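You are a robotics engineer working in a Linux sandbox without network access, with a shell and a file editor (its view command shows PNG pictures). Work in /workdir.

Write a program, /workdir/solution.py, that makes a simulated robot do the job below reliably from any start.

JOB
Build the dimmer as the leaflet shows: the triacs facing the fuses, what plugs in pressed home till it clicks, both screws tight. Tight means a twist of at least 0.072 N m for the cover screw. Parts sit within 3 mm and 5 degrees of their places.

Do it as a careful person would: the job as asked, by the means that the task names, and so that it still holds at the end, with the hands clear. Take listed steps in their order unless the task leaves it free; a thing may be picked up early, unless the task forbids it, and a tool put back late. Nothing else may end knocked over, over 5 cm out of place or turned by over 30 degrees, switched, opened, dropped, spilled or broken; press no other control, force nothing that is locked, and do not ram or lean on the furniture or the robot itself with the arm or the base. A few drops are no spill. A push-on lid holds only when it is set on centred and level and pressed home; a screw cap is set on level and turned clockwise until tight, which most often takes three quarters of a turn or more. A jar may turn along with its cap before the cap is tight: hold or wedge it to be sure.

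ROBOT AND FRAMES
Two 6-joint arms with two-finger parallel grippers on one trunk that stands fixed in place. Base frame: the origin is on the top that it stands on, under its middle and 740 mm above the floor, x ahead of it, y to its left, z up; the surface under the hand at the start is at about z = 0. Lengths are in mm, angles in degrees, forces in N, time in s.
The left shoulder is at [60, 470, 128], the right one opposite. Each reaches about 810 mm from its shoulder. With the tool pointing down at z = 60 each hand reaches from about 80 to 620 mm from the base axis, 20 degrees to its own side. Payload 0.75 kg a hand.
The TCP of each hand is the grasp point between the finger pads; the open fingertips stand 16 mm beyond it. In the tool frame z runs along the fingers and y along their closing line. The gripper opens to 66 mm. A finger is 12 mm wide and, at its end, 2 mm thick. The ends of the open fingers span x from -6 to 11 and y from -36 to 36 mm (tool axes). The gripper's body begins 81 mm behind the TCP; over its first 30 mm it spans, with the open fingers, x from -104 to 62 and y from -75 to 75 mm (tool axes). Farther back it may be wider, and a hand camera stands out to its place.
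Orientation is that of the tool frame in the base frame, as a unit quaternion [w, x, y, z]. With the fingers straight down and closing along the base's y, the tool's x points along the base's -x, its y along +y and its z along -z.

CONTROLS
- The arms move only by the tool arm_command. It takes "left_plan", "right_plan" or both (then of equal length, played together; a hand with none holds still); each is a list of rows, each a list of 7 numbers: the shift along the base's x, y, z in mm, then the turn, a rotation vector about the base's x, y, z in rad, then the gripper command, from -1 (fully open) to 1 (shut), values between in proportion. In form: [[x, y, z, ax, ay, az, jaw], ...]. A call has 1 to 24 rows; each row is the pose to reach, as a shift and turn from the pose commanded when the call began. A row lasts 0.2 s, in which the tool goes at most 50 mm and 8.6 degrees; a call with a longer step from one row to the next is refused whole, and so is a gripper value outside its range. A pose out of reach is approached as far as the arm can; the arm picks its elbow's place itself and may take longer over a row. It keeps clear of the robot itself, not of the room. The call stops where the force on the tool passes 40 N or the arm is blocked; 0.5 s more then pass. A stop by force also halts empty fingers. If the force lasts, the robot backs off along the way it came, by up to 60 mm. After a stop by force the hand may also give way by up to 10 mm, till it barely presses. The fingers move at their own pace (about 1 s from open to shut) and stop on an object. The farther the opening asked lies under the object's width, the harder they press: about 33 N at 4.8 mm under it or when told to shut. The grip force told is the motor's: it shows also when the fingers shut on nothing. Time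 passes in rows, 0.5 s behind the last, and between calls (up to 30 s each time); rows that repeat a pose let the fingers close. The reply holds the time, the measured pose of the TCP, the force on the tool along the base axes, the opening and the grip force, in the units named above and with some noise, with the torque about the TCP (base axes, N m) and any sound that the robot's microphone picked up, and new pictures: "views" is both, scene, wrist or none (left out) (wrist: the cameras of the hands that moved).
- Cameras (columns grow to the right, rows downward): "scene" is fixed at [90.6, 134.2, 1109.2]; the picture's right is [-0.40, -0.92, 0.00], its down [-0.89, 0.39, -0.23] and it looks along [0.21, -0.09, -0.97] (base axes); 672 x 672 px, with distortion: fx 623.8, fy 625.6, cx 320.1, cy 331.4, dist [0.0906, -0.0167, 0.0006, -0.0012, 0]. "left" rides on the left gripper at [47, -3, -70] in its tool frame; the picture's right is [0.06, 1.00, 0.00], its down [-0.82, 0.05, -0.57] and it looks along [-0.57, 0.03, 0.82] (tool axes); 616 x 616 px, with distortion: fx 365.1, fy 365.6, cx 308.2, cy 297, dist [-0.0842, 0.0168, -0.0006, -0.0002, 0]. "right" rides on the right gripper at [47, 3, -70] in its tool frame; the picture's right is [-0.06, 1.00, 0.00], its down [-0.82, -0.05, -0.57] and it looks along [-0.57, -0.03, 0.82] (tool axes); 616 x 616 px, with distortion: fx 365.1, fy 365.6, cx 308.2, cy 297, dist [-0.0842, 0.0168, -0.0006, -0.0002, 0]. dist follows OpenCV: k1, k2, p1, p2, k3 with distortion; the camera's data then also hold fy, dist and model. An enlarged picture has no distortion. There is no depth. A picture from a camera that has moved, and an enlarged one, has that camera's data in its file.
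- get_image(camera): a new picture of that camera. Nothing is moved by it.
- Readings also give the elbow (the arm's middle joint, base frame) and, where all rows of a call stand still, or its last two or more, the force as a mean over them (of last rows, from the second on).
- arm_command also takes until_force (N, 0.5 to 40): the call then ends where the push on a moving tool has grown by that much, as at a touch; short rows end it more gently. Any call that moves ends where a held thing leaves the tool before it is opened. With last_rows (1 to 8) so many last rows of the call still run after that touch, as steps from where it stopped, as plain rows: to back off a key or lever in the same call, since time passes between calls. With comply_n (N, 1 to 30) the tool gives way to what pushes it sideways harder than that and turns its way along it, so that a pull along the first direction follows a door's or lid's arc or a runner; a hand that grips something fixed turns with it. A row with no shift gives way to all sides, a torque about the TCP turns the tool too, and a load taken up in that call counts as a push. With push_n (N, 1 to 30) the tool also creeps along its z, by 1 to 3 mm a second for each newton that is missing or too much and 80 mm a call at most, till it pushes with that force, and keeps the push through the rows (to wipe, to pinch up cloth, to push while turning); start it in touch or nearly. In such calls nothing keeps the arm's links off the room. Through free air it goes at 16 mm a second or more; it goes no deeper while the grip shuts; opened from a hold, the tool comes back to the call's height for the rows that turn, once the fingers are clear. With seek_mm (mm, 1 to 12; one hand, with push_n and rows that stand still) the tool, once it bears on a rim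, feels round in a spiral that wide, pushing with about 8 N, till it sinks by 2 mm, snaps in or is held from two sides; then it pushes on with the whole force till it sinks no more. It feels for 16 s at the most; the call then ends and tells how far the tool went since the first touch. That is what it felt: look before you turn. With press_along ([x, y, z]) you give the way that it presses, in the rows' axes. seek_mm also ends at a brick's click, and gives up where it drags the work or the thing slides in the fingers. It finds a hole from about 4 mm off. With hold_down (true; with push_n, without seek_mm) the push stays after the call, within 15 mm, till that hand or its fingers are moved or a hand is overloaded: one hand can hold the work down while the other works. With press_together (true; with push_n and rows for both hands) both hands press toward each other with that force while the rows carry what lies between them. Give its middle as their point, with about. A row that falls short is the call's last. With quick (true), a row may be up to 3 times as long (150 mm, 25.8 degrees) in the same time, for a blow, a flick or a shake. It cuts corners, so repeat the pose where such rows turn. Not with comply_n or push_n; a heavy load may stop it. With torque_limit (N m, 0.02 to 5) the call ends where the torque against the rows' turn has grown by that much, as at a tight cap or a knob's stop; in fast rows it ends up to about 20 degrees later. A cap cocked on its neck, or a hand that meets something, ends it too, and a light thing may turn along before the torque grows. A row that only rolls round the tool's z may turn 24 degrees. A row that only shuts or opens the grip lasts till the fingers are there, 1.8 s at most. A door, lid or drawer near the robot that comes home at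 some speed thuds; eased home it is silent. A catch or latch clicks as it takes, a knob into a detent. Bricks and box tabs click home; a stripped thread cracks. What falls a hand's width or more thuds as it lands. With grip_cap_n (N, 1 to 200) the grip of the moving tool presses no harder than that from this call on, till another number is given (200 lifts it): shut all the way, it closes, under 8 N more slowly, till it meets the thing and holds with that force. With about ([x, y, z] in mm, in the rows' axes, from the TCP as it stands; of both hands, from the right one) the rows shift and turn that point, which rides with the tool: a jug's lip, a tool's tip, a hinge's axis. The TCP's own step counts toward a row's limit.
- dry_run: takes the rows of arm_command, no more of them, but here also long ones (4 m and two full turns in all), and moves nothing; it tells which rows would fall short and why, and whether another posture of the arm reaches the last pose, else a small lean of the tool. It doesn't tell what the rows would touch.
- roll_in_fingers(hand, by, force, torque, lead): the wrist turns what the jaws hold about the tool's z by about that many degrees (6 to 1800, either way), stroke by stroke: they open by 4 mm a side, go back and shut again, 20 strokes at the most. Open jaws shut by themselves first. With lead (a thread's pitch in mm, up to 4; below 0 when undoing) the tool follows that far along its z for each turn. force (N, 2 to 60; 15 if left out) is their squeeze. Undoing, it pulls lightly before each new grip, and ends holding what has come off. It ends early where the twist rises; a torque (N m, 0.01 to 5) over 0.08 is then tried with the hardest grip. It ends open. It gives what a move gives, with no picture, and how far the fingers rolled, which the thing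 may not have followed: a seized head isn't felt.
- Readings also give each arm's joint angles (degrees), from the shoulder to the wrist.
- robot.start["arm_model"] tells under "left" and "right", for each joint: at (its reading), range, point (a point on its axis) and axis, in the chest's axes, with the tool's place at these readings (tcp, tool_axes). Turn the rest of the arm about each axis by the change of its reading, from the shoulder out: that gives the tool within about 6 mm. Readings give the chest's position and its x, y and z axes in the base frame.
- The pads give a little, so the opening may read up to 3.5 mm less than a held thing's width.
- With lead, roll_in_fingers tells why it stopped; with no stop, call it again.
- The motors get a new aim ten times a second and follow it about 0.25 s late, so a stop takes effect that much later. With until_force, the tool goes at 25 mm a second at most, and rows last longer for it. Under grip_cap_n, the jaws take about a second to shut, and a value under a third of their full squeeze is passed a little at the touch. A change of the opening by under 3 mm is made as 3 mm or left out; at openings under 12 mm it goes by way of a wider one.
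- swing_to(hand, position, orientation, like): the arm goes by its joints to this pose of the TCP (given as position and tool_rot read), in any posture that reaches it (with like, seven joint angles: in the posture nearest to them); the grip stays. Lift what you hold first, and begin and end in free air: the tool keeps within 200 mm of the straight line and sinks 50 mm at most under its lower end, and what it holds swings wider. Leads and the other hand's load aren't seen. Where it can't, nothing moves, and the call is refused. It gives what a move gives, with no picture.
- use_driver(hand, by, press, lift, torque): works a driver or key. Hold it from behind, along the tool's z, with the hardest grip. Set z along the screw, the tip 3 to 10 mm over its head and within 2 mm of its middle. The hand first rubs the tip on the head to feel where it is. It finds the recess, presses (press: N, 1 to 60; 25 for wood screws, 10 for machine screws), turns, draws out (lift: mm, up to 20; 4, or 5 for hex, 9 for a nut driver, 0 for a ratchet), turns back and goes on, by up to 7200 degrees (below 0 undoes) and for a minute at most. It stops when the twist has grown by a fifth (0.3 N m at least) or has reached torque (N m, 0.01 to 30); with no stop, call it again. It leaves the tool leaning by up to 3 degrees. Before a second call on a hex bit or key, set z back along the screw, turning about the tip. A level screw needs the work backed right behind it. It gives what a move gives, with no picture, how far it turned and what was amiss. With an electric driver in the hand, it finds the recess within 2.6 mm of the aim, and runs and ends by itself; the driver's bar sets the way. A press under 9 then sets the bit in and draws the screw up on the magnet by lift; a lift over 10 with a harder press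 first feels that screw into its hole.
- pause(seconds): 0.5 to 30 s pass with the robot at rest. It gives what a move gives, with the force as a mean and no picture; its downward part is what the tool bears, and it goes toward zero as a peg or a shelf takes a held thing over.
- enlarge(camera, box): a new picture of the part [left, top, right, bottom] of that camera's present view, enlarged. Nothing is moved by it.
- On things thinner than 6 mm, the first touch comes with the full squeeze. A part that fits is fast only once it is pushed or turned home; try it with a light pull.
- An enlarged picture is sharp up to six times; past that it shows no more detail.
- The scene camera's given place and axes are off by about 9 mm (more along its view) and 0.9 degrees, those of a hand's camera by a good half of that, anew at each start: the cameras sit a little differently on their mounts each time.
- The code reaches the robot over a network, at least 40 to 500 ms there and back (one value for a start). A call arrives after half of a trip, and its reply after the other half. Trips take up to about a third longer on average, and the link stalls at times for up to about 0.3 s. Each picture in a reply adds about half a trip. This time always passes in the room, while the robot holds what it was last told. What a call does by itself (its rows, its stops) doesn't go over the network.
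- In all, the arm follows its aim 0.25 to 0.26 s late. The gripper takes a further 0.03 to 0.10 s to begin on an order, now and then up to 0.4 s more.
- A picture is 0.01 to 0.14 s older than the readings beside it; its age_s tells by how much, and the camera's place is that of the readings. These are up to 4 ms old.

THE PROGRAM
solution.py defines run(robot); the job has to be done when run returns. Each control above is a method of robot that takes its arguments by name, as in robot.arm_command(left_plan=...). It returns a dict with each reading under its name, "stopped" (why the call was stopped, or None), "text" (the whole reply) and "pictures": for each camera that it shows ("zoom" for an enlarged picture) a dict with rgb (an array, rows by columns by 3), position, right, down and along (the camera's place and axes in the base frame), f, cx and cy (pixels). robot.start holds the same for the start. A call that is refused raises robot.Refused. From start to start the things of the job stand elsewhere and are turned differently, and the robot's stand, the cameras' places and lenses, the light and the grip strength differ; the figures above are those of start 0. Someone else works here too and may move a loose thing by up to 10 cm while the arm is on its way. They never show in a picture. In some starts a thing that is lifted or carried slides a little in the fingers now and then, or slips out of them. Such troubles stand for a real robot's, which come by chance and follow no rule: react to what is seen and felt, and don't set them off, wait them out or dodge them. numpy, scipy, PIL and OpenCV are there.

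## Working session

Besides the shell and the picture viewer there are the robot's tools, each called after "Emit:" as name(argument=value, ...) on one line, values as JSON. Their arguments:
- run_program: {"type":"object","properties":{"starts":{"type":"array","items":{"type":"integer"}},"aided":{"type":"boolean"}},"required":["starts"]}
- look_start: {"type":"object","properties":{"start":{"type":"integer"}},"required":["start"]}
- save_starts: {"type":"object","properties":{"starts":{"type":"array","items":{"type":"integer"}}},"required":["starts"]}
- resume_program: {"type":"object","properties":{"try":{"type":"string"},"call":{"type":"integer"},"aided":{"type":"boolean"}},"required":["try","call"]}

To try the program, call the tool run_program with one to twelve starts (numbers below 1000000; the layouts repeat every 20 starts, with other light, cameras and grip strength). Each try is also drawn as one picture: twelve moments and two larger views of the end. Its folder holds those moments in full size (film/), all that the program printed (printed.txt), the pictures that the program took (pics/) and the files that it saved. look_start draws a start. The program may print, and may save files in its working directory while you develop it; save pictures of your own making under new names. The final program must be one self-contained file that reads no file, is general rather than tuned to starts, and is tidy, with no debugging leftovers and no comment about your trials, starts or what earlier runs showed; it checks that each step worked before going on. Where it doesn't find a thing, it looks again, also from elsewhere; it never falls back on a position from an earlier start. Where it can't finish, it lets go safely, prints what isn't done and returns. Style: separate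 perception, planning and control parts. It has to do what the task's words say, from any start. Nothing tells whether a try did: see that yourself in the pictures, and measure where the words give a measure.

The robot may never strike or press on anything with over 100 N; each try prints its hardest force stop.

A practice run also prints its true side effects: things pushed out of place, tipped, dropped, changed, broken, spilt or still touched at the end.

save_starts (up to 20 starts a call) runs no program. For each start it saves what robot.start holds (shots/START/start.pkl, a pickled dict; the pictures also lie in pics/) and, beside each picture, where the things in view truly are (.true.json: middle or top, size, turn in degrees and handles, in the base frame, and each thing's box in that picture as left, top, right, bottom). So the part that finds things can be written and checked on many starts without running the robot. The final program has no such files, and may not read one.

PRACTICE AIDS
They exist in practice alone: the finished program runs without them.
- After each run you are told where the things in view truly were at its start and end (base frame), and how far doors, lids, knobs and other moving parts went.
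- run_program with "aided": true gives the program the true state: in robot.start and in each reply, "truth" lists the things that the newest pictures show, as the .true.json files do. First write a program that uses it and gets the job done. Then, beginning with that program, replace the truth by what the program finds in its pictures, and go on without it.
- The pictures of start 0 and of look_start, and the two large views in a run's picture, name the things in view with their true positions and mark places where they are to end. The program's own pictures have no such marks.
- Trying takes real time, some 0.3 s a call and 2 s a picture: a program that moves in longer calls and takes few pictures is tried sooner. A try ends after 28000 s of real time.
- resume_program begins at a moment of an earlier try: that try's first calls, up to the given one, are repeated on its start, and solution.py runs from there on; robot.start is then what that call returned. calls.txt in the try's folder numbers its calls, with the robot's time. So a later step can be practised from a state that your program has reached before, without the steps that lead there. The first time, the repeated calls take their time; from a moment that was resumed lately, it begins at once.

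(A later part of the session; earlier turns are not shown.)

```bash
cd /workdir && cp solution.py bak/solution_061.py && cat lg && ./lg 061_start302 "zzzz" | cut -c1-220 | head -300
```

```text
#!/bin/bash
# ./lg RUN [exclude-regex]
grep -vE "cand|    app${2:+|$2}" /workdir/runs/$1*/log.txt | sed -E 's/ +/ /g; s/\[ /[/g; s/ \]/]/g' | cut -c1-200
[0|0] STEP 0 find the parts real 0 cpu 1
[24|68] GAINS left [0.95 1. 1.05]
[48|106] CHECKPOINT 48
[48|106] STEP 1 fit the board real 156 cpu 25
[48|106] MOVE right board [481.53 -56.85 0.] cost 33 lean 10 10 [280. -80. 0.]
[72|198] GAINS right [0.93 0.99 1.07]
[72|198] MOVE right board [479.99 -58.51 0.] cost 31 lean 10 10 [280. -80. 0.]
[74|204] measure board 0.72 650 0.67 [0.06 -0.02 -0.] [0.48 -0.69 -0.18]
[79|217] at grasp [0.85 -1.13 -2.76 0.17 0.07 0.03] [2.1 2.5 2.6]
[80|218] gripped 29.5 30 33.2
[84|227] held board 0.68 615 [-0.03 -0.05 0.05 0.06 -0.13 0.13] 29.5
[88|237] lowered -0.8 [-1.27 1.18 0.26] [-1.3 -1.7 2.6]
[90|240] MOVE left board [280. -80. 0.] cost 15 lean 10 10 True
[94|253] carrier base 0.8 636 [0.42 0.63 -0.43 -0.05 -0.03 0.06]
[98|265] measure board 0.78 699 0.74 [0.27 0.03 -0.71] [2.56 3.07 -3.14]
[103|277] at grasp [-1.95 0.01 0.44 -0.44 -0.21 -0.12] [-1.3 4.6 1.3]
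[104|279] gripped 29.5 30 33.3
[109|293] held board 0.72 644 [-0. -0.17 1.15 0.08 -0.38 -0.12] 29.5
[111|298] lowered 38.0 [1.13 -0.11 38.79] [1. -0.3 1.5]
[112|299] lowered 30.0 [1.01 -0.21 31.16] [0.1 -0.8 2.1]
[113|301] lowered 22.0 [1.16 -0.01 22.52] [-0.1 -0.9 1.7]
[114|302] lowered 14.0 [1.37 0.35 14.33] [-1. -0.3 1.8]
[115|304] lowered 6.0 [1.01 0.8 6.18] [0.4 -0.4 1.1]
[116|306] lowered -0.8 [1.2 0.72 0.05] [-1.2 1.4 4.6]
[120|312] seated 0.69 [0.71 0.57 -0.19] 0.3
[120|312] CHECKPOINT 120
[120|312] STEP 2 fit the fuse real 326 cpu 34
[120|312] MOVE left fuse [222.84 444.54 15.02] cost 16 lean 0 23 True
[124|324] measure fuse 0.62 81 0.86 [-0.03 0.02 -0.8] [-2.53 -2.71 -1.34]
[127|330] at grasp [-0.48 2. 0.03 -0.57 0.05 0.12] [-0.7 0.3 2.7]
[128|332] gripped 8.5 9.6 32.9
[131|339] held fuse 0.73 80 [-2.51 -0.36 4.89 0. 0.21 0.27] 8.5
[131|339] TROUBLE 2 fit the fuse the fuse has slid too far in the fingers to be pressed in 
[135|348] lowered 15.0 [-1.04 -0.24 14.13] [0.7 -1.5 3.]
[136|350] lowered 7.0 [-1.03 0.01 5.92] [0.8 -0.6 3.9]
[137|352] lowered -0.8 [-0.43 0.17 -0.63] [-0.6 0.3 11.]
[143|363] carrier board 0.76 687 [-0.19 -1.01 0.2 0.09 -0.04 -0.09]
[143|363] MOVE left fuse [220.32 441.83 15.02] cost 17 lean 0 23 True
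[146|372] measure fuse 0.54 71 0.85 [0.03 -0.03 -0.14] [1.62 2.9 -1.34]
[151|384] at grasp [0.64 -0.66 -0.62 0.01 0.27 0.08] [0.8 -0.3 3.3]
[152|386] gripped 8.5 9.6 33.0
[155|393] held fuse 0.63 84 [0.91 -0.07 0.99 0. 1.65 0.04] 8.5
[155|393] carrier board 0.62 562 [-0.92 0.36 -0.53 -0.14 -0.27 0.28]
[158|400] lowered -0.8 [0.75 0.29 3.62] [2.2 0.1 12.8]
[159|402] pressed 12 [0.03 0.1 -0.53] [0.92 -0.09 16.47]
[160|404] pressed 20 [-0.04 0.09 -0.52] [-2.86 2.16 21.14]
[161|406] pressed 26 [-0.07 0.1 -0.73] [2.09 -1.12 25.57]
[164|410] held fuse 0.62 88 [0.09 -0.1 -0.51 0.01 -2.52 0.49] 8.5
[164|410] carrier board 0.62 557 [-0.21 -0.2 -0.31 -0.1 -0.42 0.17]
[169|423] lowered -0.8 [0.24 1.05 3.81] [-0.7 1.8 10.3]
[170|424] pressed 12 [0.13 0.31 -0.82] [2.58 -0.51 14.03]
[171|426] pressed 20 [0.1 0.3 -0.94] [4.05 -1.79 22.06]
[172|428] pressed 26 [-0.01 0.4 -1.34] [-0.09 0.15 25.49]
[175|433] held fuse 0.59 84 [-0.03 0.02 -0.55 0.01 -2.07 0.13] 8.5
[175|433] carrier board 0.68 616 [0.17 -0.33 -0.44 -0.1 -0.32 0.37]
[179|443] lowered -0.8 [0.64 0.54 2.27] [1.7 -0.1 10.1]
[180|444] pressed 12 [-0.48 -0.1 -1.34] [3.02 -3.25 12.09]
[181|446] arm_command heard: snap
[181|446] pressed 20 [-0.42 -0.09 -1.47] [2.61 -1.95 20.55]
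[184|451] CHECKPOINT 184
[184|451] STEP 3 fit the fuse real 431 cpu 37
[184|451] MOVE left fuse [184.85 467.51 15.] cost 64 lean 45 45 [80. 180. 5.]
[187|458] measure fuse 0.61 81 0.5 [0.15 -0.09 -1.06] [3.61 6.21 -2.28]
[187|458] MOVE left fuse [188.45 473.72 15.] cost 46 lean 45 45 [80. 180. 5.]
[189|463] measure fuse 0.54 74 0.45 [0.2 -0.13 0.23] [0.34 0.41 -2.06]
[191|467] at grasp [-0.74 -0.3 -0.48 -0.23 0.04 0.05] [0.4 1.4 3.3]
[192|469] gripped 8.5 9.6 32.4
[196|477] held fuse 0.37 38 [0.72 0.33 0.26 0.27 -2.1 0.26] 8.5
[198|481] lowered -0.8 [-0.24 -0.32 0.92] [1.4 2.9 9.7]
[200|485] MOVE left fuse [80. 180. 5.] cost 7 lean 0 23 True
[203|495] measure fuse 0.51 68 0.85 [0. 0.08 0.01] [-7.6 -0.23 -1.15]
[203|495] MOVE left fuse [72.4 179.77 5.] cost 7 lean 0 23 True
[205|499] measure fuse 0.52 67 0.85 [0. 0.12 0.1] [0.39 0.26 -1.43]
[208|506] at grasp [-0.63 0.49 0.64 -0.24 0.06 0.14] [-1. -1.2 3.5]
[209|507] gripped 8.5 9.6 32.9
[213|516] held fuse 0.55 82 [-0.39 -0.28 0.41 -0. -0.53 0.02] 8.5
[213|516] carrier board 0.63 547 [1.44 -0.27 -0.71 -0.23 0.03 -0.3]
[217|527] lowered -0.8 [-0.15 1.4 3.52] [0.6 0.2 9.6]
[218|528] pressed 12 [-0.27 -0.29 -0.95] [3.06 -2.38 15.49]
[219|530] pressed 20 [-0.29 -0.19 -2.53] [2.26 -2.68 20.41]
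[220|532] pressed 26 [-0.31 -0.18 -3.14] [-0.05 -1.24 24.15]
[228|551] lowered 7.0 [1.49 0.87 6.99] [0.7 -1.3 3.1]
[229|552] lowered -0.8 [1.52 1.84 3.] [3.2 -3.8 14.2]
[230|554] pressed 16 [-0.45 -0.13 -0.15] [3.42 -4.35 21.36]
[231|556] pressed 24 [-0.56 -0.54 -0.17] [1.62 -2.82 27.61]
[232|558] pressed 30 [-0.76 -0.53 -0.27] [2.07 -3.6 33.39]
[233|559] pressed 36 [-0.76 -0.53 -0.37] [1.68 -2.45 38.81]
[235|563] TROUBLE 3 fit the fuse the fuse does not click 
[242|574] carrier board 0.75 678 [-1.26 -0.18 0.08 0.11 -0.02 -0.25]
[242|574] MOVE left fuse [350.98 126.23 25.59] cost 70 lean 30 30 [80. 180. 4.96]
[245|583] measure fuse 0.85 79 0.83 [0.03 -0. -0.43] [-0.42 1.6 -0.82]
[248|590] at grasp [-1.02 0.33 -0.49 0.28 -0.03 0.03] [0.9 -0.6 3.6]
[249|592] gripped 14.5 9.6 32.4
[254|606] lowered -0.8 [0.27 0.83 -0.46] [-0.4 -0.5 3.1]
[256|609] MOVE left fuse [80. 180. 4.96] cost 7 lean 0 22 True
[258|614] measure fuse 0.66 87 0.84 [0.19 0.04 -14.22] [0.61 4.93 -1.97]
[263|626] at grasp [0.95 0.26 -0.15 -0.1 0.11 0.19] [-0.3 -0.8 4.1]
[264|627] gripped 8.5 9.6 32.6
[268|639] held fuse 0.64 93 [0.37 -0.29 0.35 0.01 1.44 -0.23] 8.5
[268|639] carrier board 0.11 101 [1.93 0.23 1.06 0.07 0.64 0.1]
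[268|639] carrier board 0.06 52 [-10.59 -19.07 0.31 0.22 0.21 -10.93]
[268|639] TROUBLE 3 fit the fuse the board is not where it was 
[273|654] lowered 15.0 [-0.19 -0.65 15.02] [0.6 -0.5 3.5]
[274|655] lowered 7.0 [-0.16 -0.39 7.58] [-0.7 -0.3 3.1]
[275|657] lowered -0.8 [0.06 -0.99 -0.06] [0.4 -1.2 2.6]
[281|669] carrier board 0.08 68 [-8.39 4.77 1.76 -0.13 -0.07 4.53]
[281|669] carrier board 0.18 159 [53.48 -110.67 0.28 -0.02 0.05 8.46]
[281|669] MOVE left fuse [80.61 184.93 4.96] cost 37 lean 0 22 True
[284|677] measure fuse 0.58 73 0.84 [0.19 0.02 0.61] [0.71 0. -1.7]
[287|684] at grasp [0.89 0.81 -0.88 0.23 0.15 0.06] [-0.1 -2.2 4.3]
[288|686] gripped 8.5 9.6 33.6
[292|697] held fuse 0.61 90 [-0.08 -0.35 0.48 0. 0.4 -0.13] 8.5
[292|697] carrier board 0.11 99 [2.01 1.01 1.2 0. 0.43 0.14]
[292|697] carrier board 0.08 75 [-5.61 -19.71 -0.36 -0.16 -0.43 -9.5]
[292|697] TROUBLE 3 fit the fuse the board is not where it was 
[297|711] lowered 15.0 [-0.85 0.77 15.78] [-0.9 -2.8 4.]
[298|713] lowered 7.0 [-0.23 2.49 7.99] [0.3 -2. 3.1]
[299|715] lowered -0.8 [-0.2 1.23 0.54] [-0.5 -1.5 3.4]
[305|727] carrier board 0.09 77 [-8.08 4.22 0.76 0.01 -0.04 4.78]
[305|727] carrier board 0.16 140 [44.5 -96.71 0.79 -0.16 0.07 -9.06]
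[305|727] MOVE left fuse [81.32 184.93 4.96] cost 67 lean 0 22 True
[308|735] measure fuse 0.6 77 0.83 [0.2 0.03 -0.06] [0.46 2.53 -1.84]
[311|742] at grasp [0.35 0.66 0.1 0.09 0.14 0.34] [-0.4 -0.3 3.7]
[312|743] gripped 8.8 9.6 33.2
[316|755] held fuse 0.62 91 [0.56 -0.29 0.42 -0. 1.57 -0.49] 8.5
[316|755] carrier board 0.1 91 [2.44 -0.39 1.31 0.05 0.38 0.29]
[316|755] carrier board 0.07 64 [-10.31 -18.45 -0.29 0.49 0.37 -8.]
[316|755] TROUBLE 3 fit the fuse the board is not where it was 
[321|769] lowered 15.0 [-0.6 -0.68 16.06] [-0.7 -0.2 3.1]
[322|771] lowered 7.0 [-0.32 -0.15 7.53] [0.6 -0.4 3.5]
[323|772] lowered -0.8 [0.52 0. 0.21] [0.4 -1.6 3.5]
[329|784] carrier board 0.09 85 [7.29 3.86 -0.55 -0.09 -0.04 -3.61]
[329|784] carrier board 0.16 147 [45.37 -97.06 0.53 -0.09 0.07 -10.08]
[329|784] MOVE left fuse [81.78 187.46 4.96] cost 97 lean 0 22 True
[332|793] measure fuse 0.66 85 0.85 [0.19 0.03 0.21] [0.64 1.91 -1.86]
[335|800] at grasp [-0.2 0.73 0.52 -0.24 -0.07 -0.35] [0.5 -0.4 2.6]
[336|801] gripped 8.5 9.6 33.2
[340|813] held fuse 0.67 100 [0.59 -0.29 0.43 0. 1.75 -0.07] 8.5
[340|813] carrier board 0.11 97 [2.34 -4.55 -0.21 0.03 0.05 0.9]
[340|813] carrier board 0.06 56 [-10.38 -19.05 -1.12 -0.16 -0.1 -11.34]
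[340|813] TROUBLE 3 fit the fuse the board is not where it was 
[345|827] lowered 15.0 [-0.03 0.84 14.67] [-0.6 0.2 2.]
[346|829] lowered 7.0 [0.04 0.28 7.54] [0.3 -0.3 2.9]
[347|830] lowered -0.8 [-0.11 1.12 0.23] [0.5 -0.7 2.8]
[353|843] carrier board 0.06 56 [-9.34 4.69 0.93 -0.04 0.12 2.9]
[353|843] carrier board 0.22 201 [50.55 -92.85 -2.17 0.31 0.18 8.69]
[353|843] MOVE left fuse [82.43 189.37 4.96] cost 127 lean 0 22 True
[356|851] measure fuse 0.0 0 0.0 [-0. -0. 4.5] [2.08 -5. 0.]
[356|851] TROUBLE 3 fit the fuse the fuse is not where it was 
[363|863] carrier board 0.1 94 [6.57 -10.1 0.54 -0.18 -0.14 -3.73]
[363|863] carrier board 0.25 224 [50.36 -92. -1.4 0.06 -0.17 8.89]
[363|863] gone triac [245.32 32.04 9.]
[363|863] MOVE left fuse [14.64 152.14 4.99] cost 10 lean 0 23 True
[366|872] measure fuse 0.43 58 0.84 [0.01 0. -0.77] [-0.16 0.13 -0.79]
[369|879] at grasp [-0.63 -0.05 -0.69 0.11 -0.36 -0.12] [-0.8 -1.4 3.5]
[370|880] gripped 8.8 9.6 33.3
[374|891] held fuse 0.75 98 [1.76 -0.3 2.48 -0. -0.27 -0.5] 8.5
[374|891] TROUBLE 3 fit the fuse the fuse has slid too far in the fingers to be pressed in 
[379|904] lowered 15.0 [1.27 2.56 15.72] [0.1 -0.3 3.2]
[380|906] lowered 7.0 [1.21 0.53 7.37] [0.4 -1.5 3.7]
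[381|908] lowered -0.8 [1.3 0.28 0.16] [-0.6 -1.5 4.8]
[387|919] carrier board 0.1 86 [3.14 -8.25 -0.25 -0.01 0.04 0.52]
[387|919] carrier board 0.16 144 [57.9 -91.52 -0.25 0. 0. 4.71]
[387|919] MOVE left fuse [14.48 152.26 4.99] cost 14 lean 10 18 True
[390|928] measure fuse 0.55 72 0.78 [0.14 -0.07 1.17] [0.12 -2.45 -1.68]
[392|933] at grasp [0.2 0.59 -0.62 0.04 -0.09 0.07] [-0.7 -1.5 3.5]
[393|934] gripped 8.5 9.6 32.9
[397|943] held fuse 0.54 73 [0.73 -0.25 0.44 -0.07 0.03 -0.4] 8.5
[397|943] carrier board 0.09 63 [1.95 3.06 0.13 0.16 -0.01 -1.21]
[397|943] carrier board 0.07 47 [30.76 12.64 0.02 0.16 -0.06 7.61]
[397|943] TROUBLE 3 fit the fuse the board is not where it was 
[402|954] lowered 15.0 [0.08 -0.59 14.99] [-0.8 -0.4 3.7]
[403|956] lowered 7.0 [0.64 -1.62 7.57] [-1. 0.4 3.4]
[404|957] lowered -0.8 [1.05 -1.65 -0.21] [-0.2 -1.5 5.5]
[410|970] carrier board 0.09 79 [5.38 3.96 -0.21 -0.13 0.07 -3.96]
[410|970] carrier board 0.27 244 [50.75 -92.19 -1.24 -0.09 -0.13 7.01]
[410|970] MOVE left fuse [14.6 149.81 4.99] cost 40 lean 0 23 True
[413|980] measure fuse 0.55 72 0.85 [-0.11 0.06 0.18] [-0.6 -4.2 -1.72]
[418|992] at grasp [0.04 -0.29 0.76 0.07 -0.24 0.14] [0.5 -0.5 3.5]
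[419|994] gripped 8.5 9.6 33.5
[423|1005] held fuse 0.64 94 [0.39 -0.28 0.45 -0. 1.01 -0.3] 8.5
[423|1005] carrier board 0.08 48 [2.73 2.35 0.34 -0.11 0.04 1.34]
[423|1005] carrier board 0.05 45 [18.79 -27.81 -0.9 -0.13 0.17 -5.67]
[423|1005] TROUBLE 3 fit the fuse the board is not where it was 
[428|1018] lowered 15.0 [1.45 1.82 14.84] [1. 0.3 2.4]
[429|1020] lowered 7.0 [1.21 -0. 7.28] [-1.1 -0.9 4.]
[430|1022] lowered -0.8 [1.29 -0.03 -0.44] [0. -0.3 3.8]
[436|1033] carrier board 0.08 72 [-8.29 4.79 1.61 -0.11 -0.07 4.04]
[436|1033] carrier board 0.27 242 [48.57 -77.91 -0.45 0.24 -0.23 7.72]
[436|1033] MOVE left fuse [14. 145.61 4.99] cost 71 lean 0 23 True
[439|1040] measure fuse 0.44 57 0.84 [-0.1 0.05 -0.28] [0.19 -2.88 -1.43]
[442|1047] at grasp [-0.39 0.33 0.17 0.15 0.07 -0.3] [0.4 -1. 3.5]
[443|1048] gripped 8.5 9.6 33.3
[447|1059] held fuse 0.66 99 [0.18 -0.27 0.26 -0.01 1.08 -0.51] 8.5
[447|1059] carrier board 0.08 48 [4.08 2. 0.37 -0.19 0.18 1.55]
[447|1059] carrier board 0.05 47 [20.48 -22.19 -0.72 0.1 0.28 -9.45]
[447|1059] TROUBLE 3 fit the fuse the board is not where it was 
[452|1073] lowered 15.0 [0.67 0.35 15.25] [-0.9 -1.7 3.1]
[453|1074] lowered 7.0 [0.89 -0.67 7.15] [0. -0.4 3.2]
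[454|1076] lowered -0.8 [0.48 -1.54 0.32] [0.2 -1.5 2.9]
[457|1084] END rss 301 cpu 65 real 914
```

View /workdir/runs/061_start302/film.png

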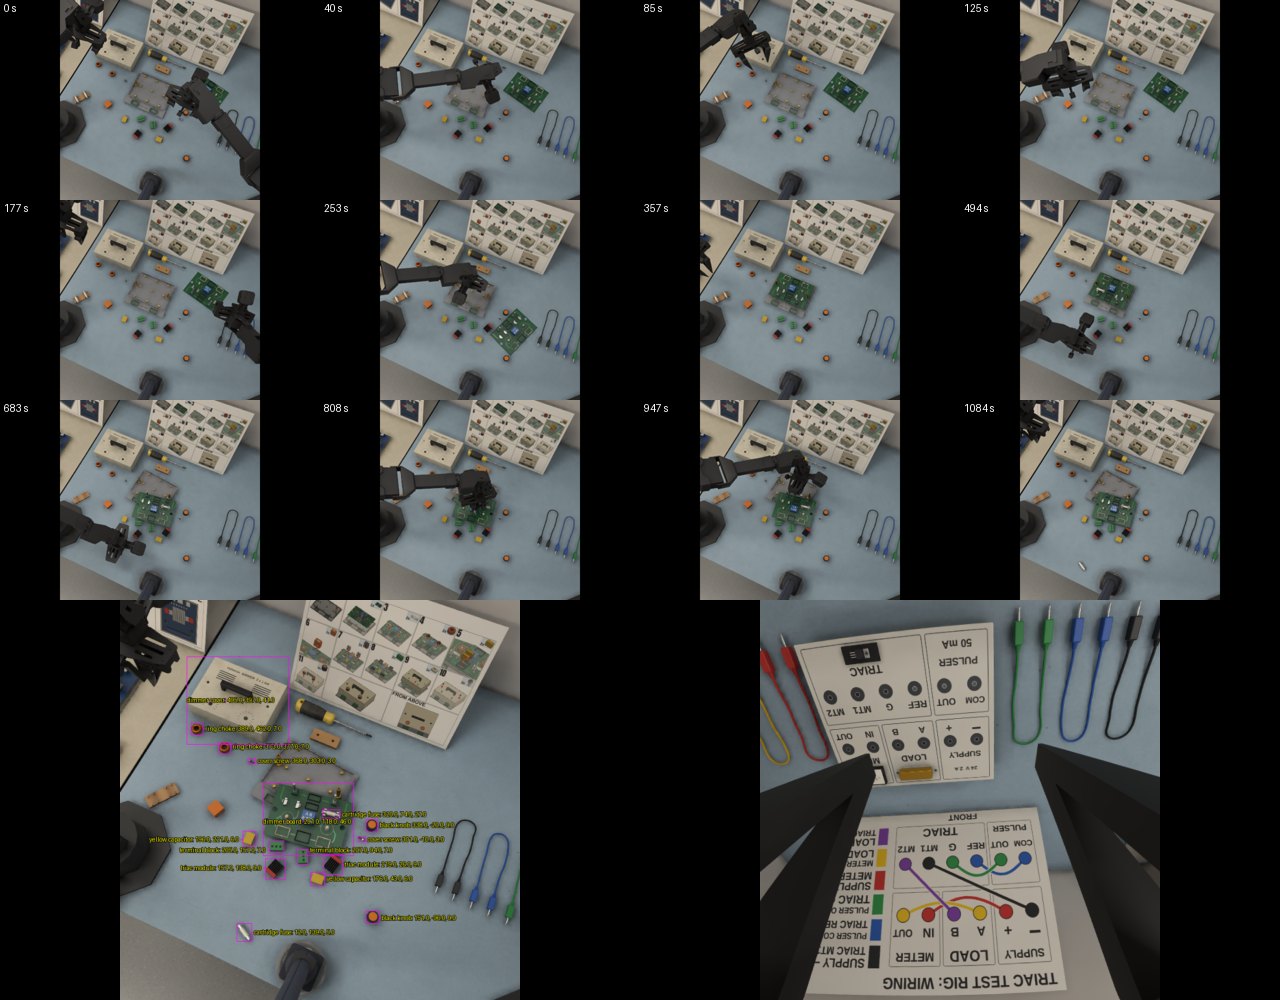

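```bash
cd /workdir && ls runs/061_start302/pics | tr '\n' ' ' | cut -c1-3000; echo; cat exp/mshow.py; sed -n 205,262p runs/061_start302/calls.txt | cut -c1-200
```

```text
000_left.json 000_left.png 000_right.json 000_right.png 000_scene.json 000_scene.png 003_scene.json 003_scene.png 005_left.json 005_left.png 009_left.json 009_left.png 015_left.json 015_left.png 019_left.json 019_left.png 024_left.json 024_left.png 028_left.json 028_left.png 032_left.json 032_left.png 035_left.json 035_left.png 037_left.json 037_left.png 040_left.json 040_left.png 042_left.json 042_left.png 045_left.json 045_left.png 047_left.json 047_left.png 050_left.json 050_left.png 052_left.json 052_left.png 055_left.json 055_left.png 057_left.json 057_left.png 060_left.json 060_left.png 062_left.json 062_left.png 069_right.json 069_right.png 075_right.json 075_right.png 081_right.json 081_right.png 087_right.json 087_right.png 089_right.json 089_right.png 094_right.json 094_right.png 097_right.json 097_right.png 109_right.json 109_right.png 120_left.json 120_left.png 125_left.json 125_left.png 138_left.json 138_left.png 150_left.json 150_left.png 155_left.json 155_left.png 163_left.json 163_left.png 174_left.json 174_left.png 176_left.json 176_left.png 179_left.json 179_left.png 189_left.json 189_left.png 199_left.json 199_left.png 211_left.json 211_left.png 224_left.json 224_left.png 226_left.json 226_left.png 234_left.json 234_left.png 242_left.json 242_left.png 244_left.json 244_left.png 252_left.json 252_left.png 281_left.json 281_left.png 283_left.json 283_left.png 287_left.json 287_left.png 301_left.json 301_left.png 311_left.json 311_left.png 323_left.json 323_left.png 325_left.json 325_left.png 328_left.json 328_left.png 337_left.json 337_left.png 349_left.json 349_left.png 351_left.json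 351_left.png 354_left.json 354_left.png 362_left.json 362_left.png 374_left.json 374_left.png 376_left.json 376_left.png 379_left.json 379_left.png 388_left.json 388_left.png 399_left.json 399_left.png 401_left.json 401_left.png 404_left.json 404_left.png 410_left.json 410_left.png 412_left.json 412_left.png 415_left.json 415_left.png 423_left.json 423_left.png 435_left.json 435_left.png 437_left.json 437_left.png 440_left.json 440_left.png 447_left.json 447_left.png 459_left.json 459_left.png 461_left.json 461_left.png 464_left.json 464_left.png 475_left.json 475_left.png 486_left.json 486_left.png 488_left.json 488_left.png 491_left.json 491_left.png 500_left.json 500_left.png 

# ./py exp/mshow.py size cols [c] run/pattern ...
from dev import *
size,cols=int(sys.argv[1]),int(sys.argv[2]); pats=sys.argv[3:]; crop='c' in pats; raw='r' in pats; ims=[]
for p in pats:
    if '/' not in p: continue
    run,p=p.split('/')
    for f in sorted(glob.glob(sorted(glob.glob(f'/workdir/runs/*start{run}' if '_' not in run else f'/workdir/runs/{run}'))[-1]+f'/show/*{p}*.pkl')):
        v,k,pose,oth=loadshow(f)
        if crop: v=v.around(pose[:3,3],k.radius+10,20)
        im=overlay(v,[] if raw else [(k.solids,pose)],oth,size/v.size.max()); im=cv2.copyMakeBorder(im,0,max(0,size-im.shape[0]),0,max(0,size-im.shape[1]),0)[:size,:size].copy()
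        cv2.putText(im,run+' '+os.path.basename(f)[:-4],(4,16),0,0.5,(0,255,255),1); ims.append(im)
tile(ims,'/tmp/a.png',cols,size); print(len(ims))
205 498.6 s arm_command
206 501.6 s arm_command
207 504.2 s arm_command
208 505.8 s arm_command
209 507.2 s arm_command
210 509.2 s arm_command
211 512.5 s arm_command
212 515.7 s arm_command
213 516.5 s arm_command
214 519.4 s arm_command
215 522.0 s arm_command
216 524.6 s arm_command
217 526.6 s arm_command
218 528.4 s arm_command
219 530.2 s arm_command
220 532.0 s arm_command
221 533.8 s arm_command
222 535.0 s arm_command
223 537.2 s arm_command
224 541.0 s arm_command
225 544.5 s arm_command
226 547.0 s arm_command
227 549.6 s arm_command
228 550.6 s arm_command
229 552.2 s arm_command
230 554.0 s arm_command
231 555.8 s arm_command
232 557.6 s arm_command
233 559.4 s arm_command
234 561.2 s arm_command
235 563.4 s arm_command
236 564.6 s arm_command
237 566.2 s arm_command
238 568.6 s arm_command
239 570.2 s arm_command
240 571.4 s arm_command
241 572.8 s arm_command
242 573.6 s arm_command
243 578.9 s arm_command
244 582.3 s arm_command
245 583.1 s arm_command
246 586.0 s arm_command
247 588.6 s arm_command
248 590.2 s arm_command
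249 591.6 s arm_command
250 593.6 s arm_command
251 597.9 s arm_command
252 601.9 s arm_command
253 604.5 s arm_command
254 605.9 s arm_command
255 607.1 s arm_command
256 609.3 s arm_command
257 612.9 s arm_command
258 613.7 s arm_command
259 616.9 s arm_command
260 619.5 s arm_command
261 622.0 s arm_command
262 624.6 s arm_command
```

```bash
cd /workdir && cat src/l_skills.py
```

```text
# ======================================================================================
# Control, part 3: picking up, setting down and fitting
# ======================================================================================

NUDGES = ((0, 0, 0), (1.1, 0, 0), (-1.1, 0, 0), (0, 1.1, 0), (0, -1.1, 0), (2.2, 0, 0), (-2.2, 0, 0))


class Handler(Lookout):
    """The single steps of the work; each checks its result and raises Trouble if it went wrong."""

    dragged = False

    def hover(self, arm, pose):
        """Brings the tool to rest at a pose in free air, from above."""
        arm.approach(pose, via=self.way(arm, arm.solve(moved(pose, 7 * UP)))[:-1])

    def measure(self, view, thing):
        """Renews the pose of a resting thing from a close view, and gives it as this view has it."""
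        others = self.world.scene(view, thing)
        fit, covered = track_near(view, thing.kind, thing.pose, others)
        least = 0.25 if thing.kind is SCREW else 0.38 if thing.kind in (FUSE, TRIAC, DRIVER) else 0.48
        P('  measure', thing.kind.name, round(fit.quality, 2), fit.count, round(covered, 2), tw(fit.pose @ inverse(thing.pose))[3:], fit.pose[:3, 3] - thing.pose[:3, 3]) #dev
        SHOW('measure', view, thing.kind, fit.pose, others) #dev
        if fit.quality < least or fit.quality + covered < 0.9 or covered < 0.35 * (thing.kind is SCREW):
            self.world.doubt(thing)
            raise Trouble(f"the {thing.kind.name} is not where it was")
        thing.pose = levelled(fit.pose, thing.pose)
        return fit.pose

    def tell_twins(self, arm, view, thing):
        """Settles by a close look which way round a thing lies."""
        close = arm.look_closely(view, thing.pose[:3, 3], thing.kind.radius + 4)
        scores, fits = rate_twins(close, thing.kind, thing.pose, self.world.scene(close, thing))
        P('  twins', scores) #dev
        SHOW('twins', close, thing.kind, fits[scores.argmax()].pose, []) #dev
        thing.settled = np.ptp(np.sort(scores)[-2:]) > 15
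        thing.pose = thing.pose @ thing.kind.twins[scores.argmax()]

    def measure_load(self, arm, view):
        """Renews the pose of the held thing in the hand; says whether it has slid in the fingers."""
        thing = arm.load
        if thing.kind is SCREW:
            view = arm.look_closely(view, thing.pose[:3, 3], 14)
        others, basis = self.world.scene(view, thing), arm.pose @ shift(*PINCH)
        fit = track_held(view, thing.kind, thing.pose, others, basis)
        P('  held', thing.kind.name, round(fit.quality, 2), fit.count, tw(inverse(basis) @ fit.pose @ inverse(thing.pose) @ basis), arm.opening) #dev
        SHOW('held', view, thing.kind, fit.pose, others) #dev
        if (arm.opening < 1 or fit.quality < (0.22 if thing.kind in (DRIVER, CHOKE, TRIAC) else 0.35)
                or angle_between(fit.pose[:3, 2], thing.pose[:3, 2]) > (6 if thing.kind in LARGE else 18)):
            raise Trouble(f"the {thing.kind.name} is not in the hand as it should be")
        slid, thing.pose = any(np.greater(gap(fit.pose, thing.pose), (2.3, 6))), fit.pose
        return slid

    def measure_carrier(self, view, carrier, reaches=(4, 20)):
        """Renews the pose of the dimmer by one of its large parts, and gives that as this view has it."""
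        others = self.world.scene(view, carrier)
        for reach in reaches:
            fit = track(view, carrier.kind, carrier.pose, others, reach, reach / 3, spread((3, 3, 1), (0.4, 0.4, 2)))
            P('  carrier', carrier.kind.name, round(fit.quality, 2), fit.count, tw(inverse(carrier.pose) @ fit.pose)) #dev
            SHOW('carrier', view, carrier.kind, fit.pose, others) #dev
            if fit.quality > 0.45:
                carrier.root.pose = levelled(fit.pose, carrier.pose) @ inverse(carrier.pose) @ carrier.root.pose
                return fit.pose
        raise Trouble(f"the {carrier.kind.name} is not where it was")

    def take(self, thing, move):
        """Grips a thing as planned, unless a close look shows that the plan has to be made anew."""
        arm, planned, tool = move.arm, thing.pose, thing.pose @ inverse(move.hold)
        span = thing.kind.span(move.hold)
        depth = apply(planned, thing.kind.pinch)[2] + span / 2 - apply(tool, TIP_CORNERS)[:, 2].min()
        arm.set_opening(min(move.opening, arm.wanted_opening))
        self.hover(arm, moved(tool, (depth + 18) * UP))
        arm.set_opening(move.opening)
        view = arm.look()
        if thing.kind is SCREW:
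            view = arm.look_closely(view, planned[:3, 3], 26)
        self.world.tried.append(tool)
        seen = self.measure(view, thing)
        if not thing.settled:
            self.tell_twins(arm, view, thing)
        if any(np.greater(gap(thing.pose, planned), (5, 20))):
            self.world.tried.pop()
            return False
        tool = moved(thing.pose, 0.6 * (seen - thing.pose)[:3, 3]) @ inverse(move.hold)
        arm.approach(moved(tool, (depth + 3) * UP), 1.1)
        arm.glide(tool, 4.0)
        P('  at grasp', tw(inverse(tool) @ arm.pose), arm.force) #dev
        arm.grip(0.0)
        P('  gripped', arm.opening, thing.kind.span(move.hold), arm.reply[arm.side + '_grasp_force']) #dev
        if not (arm.opening > 3 if move.rough else -3.6 < arm.opening - span < 2.0):
            raise Trouble(f"the fingers missed the {thing.kind.name}")
        arm.load, arm.taken = thing, (tool, thing.pose)
        thing.pose = tool @ move.hold
        thing.ride(arm)
        thing.local = moved(thing.local, (0, -apply(thing.local, thing.kind.pinch)[1], 0))
        return True

    def release(self, arm, carrier, pose, height=28):
        """Lets go of the load, which is then taken to lie at a pose on a carrier (None: the table)."""
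        arm.grip(arm.opening + 11)
        arm.load.carrier, arm.load.local, arm.load = carrier, pose, None
        arm.rise(height)

    def lower(self, arm, tool, start, proud):
        """Lowers the tool in stages from a height over a pose; says whether it got there."""
        for height in np.r_[np.arange(start - 5.0, 3.0, -8.0), -0.8]:
            arm.glide(moved(tool, height * UP), 2.0)
            P('  lowered', round(height, 1), arm.pose[:3, 3] - tool[:3, 3], arm.force) #dev
            if arm.pose[2, 3] - tool[2, 3] > (height + 3.3 if height > 0 else proud):
                return False
        return True

    def set_down(self, move):
        """Puts the load on the table; if it seems to have slid down in the fingers, goes on until it touches."""
        arm, thing = move.arm, move.arm.load
        tool = planned = move.target @ inverse(thing.local)
        self.hover(arm, moved(planned, 14 * UP))
        if not move.rough:
            self.measure_load(arm, arm.look())
            tool = move.target @ inverse(thing.local)
        arm.approach(moved(tool, 4 * UP), 1.6)
        if not self.lower(arm, tool, 4, 4):
            raise Trouble(f"something is in the way of the {thing.kind.name}")
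        for depth in np.arange(2.0, tool[2, 3] - planned[2, 3] + 1.0, 2.0):
            if not self.lower(arm, moved(tool, -depth * UP), 0, 0.6):
                break
        self.release(arm, None, move.target)
        thing.come_loose()

    def put_back(self, arm):
        """Lays the load down where it came from, feeling for the ground in case it has slid in the fingers."""
        tool, pose = arm.taken
        self.hover(arm, moved(tool, 22 * UP))
        self.lower(arm, tool, 20, 0)
        self.release(arm, None, pose)

    def let_go(self, arm):
        """The last resort: lowers a load where it is until it bears on something, and opens."""
        if arm.load is not None:
            height = apply(arm.load.pose, arm.load.kind.corners)[:, 2].min()
            self.lower(arm, moved(arm.pose, -height * UP), height, 0)
            self.release(arm, None, arm.load.pose)

    def drag(self, holder, rider, move):
        """Draws the fuse holder along the table."""
        if self.take(holder, move):
            arm, way = move.arm, (move.target - holder.pose)[:3, 3] * (1, 1, 0)
            self.dragged = True
            arm.glide(moved(arm.taken[0], way + 0.8 * UP), 3.0)
            rider.pose = moved(rider.pose, way)
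            self.release(arm, None, moved(arm.taken[1], way))

    def press_home(self, arm, forces):
        """Presses harder and harder until something snaps in or gives way; says whether it snapped in."""
        stuck = arm.pose
        for force in forces:
            if not arm.heard_click() and stuck[2, 3] - arm.pose[2, 3] < 7:
                arm.press(stuck, force)
                P('  pressed', force, arm.pose[:3, 3] - stuck[:3, 3], arm.force) #dev
        arm.press(arm.pose, 0)
        return arm.heard_click()

    def push_home(self, arm, thing):
        """Presses on a thing's top with the shut fingertips until it snaps in."""
        tool = Planner(self.world, (arm,), thing).poke()
        arm.set_opening(0.0)
        self.hover(arm, moved(tool, 12 * UP))
        arm.approach(moved(tool, 6 * UP), 1.0)
        if not self.lower(arm, moved(tool, -2.5 * UP), 12, 0.7):
            self.press_home(arm, (16, 24, 30, 36))
        arm.rise(28)
        arm.set_opening(40.0)
        if not arm.heard_click():
            raise Trouble(f"the {thing.kind.name} does not click")

    def work_in(self, arm, seat, carrier, seen, place):
        """Lowers the load into its seat and presses on it, trying a little aside where it catches on the rim."""
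        thing = arm.load
        for nudge in NUDGES:
            view = arm.look()
            if self.measure_load(arm, view) and seat.clicks and nudge is NUDGES[0] and seat.regrips < 3:
                seat.regrips += 1
                raise Trouble(f"the {thing.kind.name} has slid too far in the fingers to be pressed in")
            if thing.kind not in LARGE:
                seen = self.measure_carrier(view, carrier)
            tool = seen @ moved(place, nudge) @ inverse(thing.local)
            arm.approach(moved(tool, (seat.entry + 2.5) * UP), 0.65)
            if thing.kind is not SCREW or self.lower(arm, moved(tool, (seat.entry - 2.2) * UP), 0, 0.6):
                self.lower(arm, tool, seat.entry, seat.proud)
                guided = arm.pose[2, 3] - tool[2, 3] < seat.entry - 0.6
                if self.press_home(arm, seat.forces if guided else ()) or arm.pose[2, 3] - tool[2, 3] < seat.proud:
                    return
            arm.rise(max(tool[2, 3] + seat.entry + 8 - arm.pose[2, 3], 8))
        raise Trouble(f"the {thing.kind.name} does not go in")

    def insert(self, move, seat, carrier):
        """Brings the load into its seat, lets go of it there and makes sure that it is home."""
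        arm, thing = move.arm, move.arm.load
        place = min((seat.pose @ alike for alike in thing.kind.symmetries),
                    key=lambda place: gap(carrier.pose @ place, move.target)[1])
        tool = move.target @ inverse(thing.local)
        if thing.kind is COVER:
            self.hover(arm, moved(tool, 76 * UP))
            self.measure_load(arm, arm.look())
            tool = move.target @ inverse(thing.local)
            arm.approach(moved(tool, 72 * UP), 1.5)
            if not self.lower(arm, moved(tool, (seat.entry + 7) * UP), 40, 3):
                raise Trouble("the cover is caught on something")
        else:
            self.hover(arm, moved(tool, (seat.entry + 8) * UP))
        arm.heard = ""
        try:
            self.work_in(arm, seat, carrier, move.target @ inverse(place), place)
        except Trouble:
            if not (seat.clicks and arm.heard_click()):
                raise
        self.release(arm, carrier, place)
        try:
            if not seat.clicks:
                self.check_seated(arm, thing)
            elif not arm.heard_click():
                self.push_home(arm, thing)
        except Trouble:
            thing.come_loose()
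            raise

    def check_seated(self, arm, thing):
        """Looks whether a thing that was just let go sits as it should."""
        large = thing.kind in LARGE
        for look in (arm.look, lambda: self.look_at(arm, thing.pose[:3, 3], 260 if large else 170)):
            view = look()
            expected = thing.pose if large else self.measure_carrier(view, thing.carrier) @ thing.local
            if thing.kind is SCREW:
                view = arm.look_closely(view, expected[:3, 3], 14)
            pose = seated(view, thing.kind, expected, self.world.scene(view, thing))
            if pose is not None:
                thing.pose = levelled(pose, thing.pose) if large else thing.pose
                return
        raise Trouble(f"the {thing.kind.name} does not sit right")
```

```bash
cd /workdir && ls runs/061_start302/show | tr '\n' ' '; ./py exp/mshow.py 400 4 c r 061_start302/21[0-9] 061_start302/24[0-9] 061_start302/17[0-9] 061_start302/26[0-9]
```

```text
0074_001_measure.pkl 0084_002_held.pkl 0094_003_carrier.pkl 0098_004_measure.pkl 0109_005_held.pkl 0120_006_seated.pkl 0124_007_measure.pkl 0131_008_held.pkl 0143_009_carrier.pkl 0146_010_measure.pkl 0155_011_held.pkl 0155_012_carrier.pkl 0164_013_held.pkl 0164_014_carrier.pkl 0175_015_held.pkl 0175_016_carrier.pkl 0187_017_measure.pkl 0189_018_measure.pkl 0196_019_held.pkl 0203_020_measure.pkl 0205_021_measure.pkl 0213_022_held.pkl 0213_023_carrier.pkl 0242_024_carrier.pkl 0245_025_measure.pkl 0258_026_measure.pkl 0268_027_held.pkl 0268_028_carrier.pkl 0268_029_carrier.pkl 0281_030_carrier.pkl 0281_031_carrier.pkl 0284_032_measure.pkl 0292_033_held.pkl 0292_034_carrier.pkl 0292_035_carrier.pkl 0305_036_carrier.pkl 0305_037_carrier.pkl 0308_038_measure.pkl 0316_039_held.pkl 0316_040_carrier.pkl 0316_041_carrier.pkl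 0329_042_carrier.pkl 0329_043_carrier.pkl 0332_044_measure.pkl 0340_045_held.pkl 0340_046_carrier.pkl 0340_047_carrier.pkl 0353_048_carrier.pkl 0353_049_carrier.pkl 0356_050_measure.pkl 0363_051_carrier.pkl 0363_052_carrier.pkl 0366_053_measure.pkl 0374_054_held.pkl 0387_055_carrier.pkl 0387_056_carrier.pkl 0390_057_measure.pkl 0397_058_held.pkl 0397_059_carrier.pkl 0397_060_carrier.pkl 0410_061_carrier.pkl 0410_062_carrier.pkl 0413_063_measure.pkl 0423_064_held.pkl 0423_065_carrier.pkl 0423_066_carrier.pkl 0436_067_carrier.pkl 0436_068_carrier.pkl 0439_069_measure.pkl 0447_070_held.pkl 0447_071_carrier.pkl 0447_072_carrier.pkl 9
```

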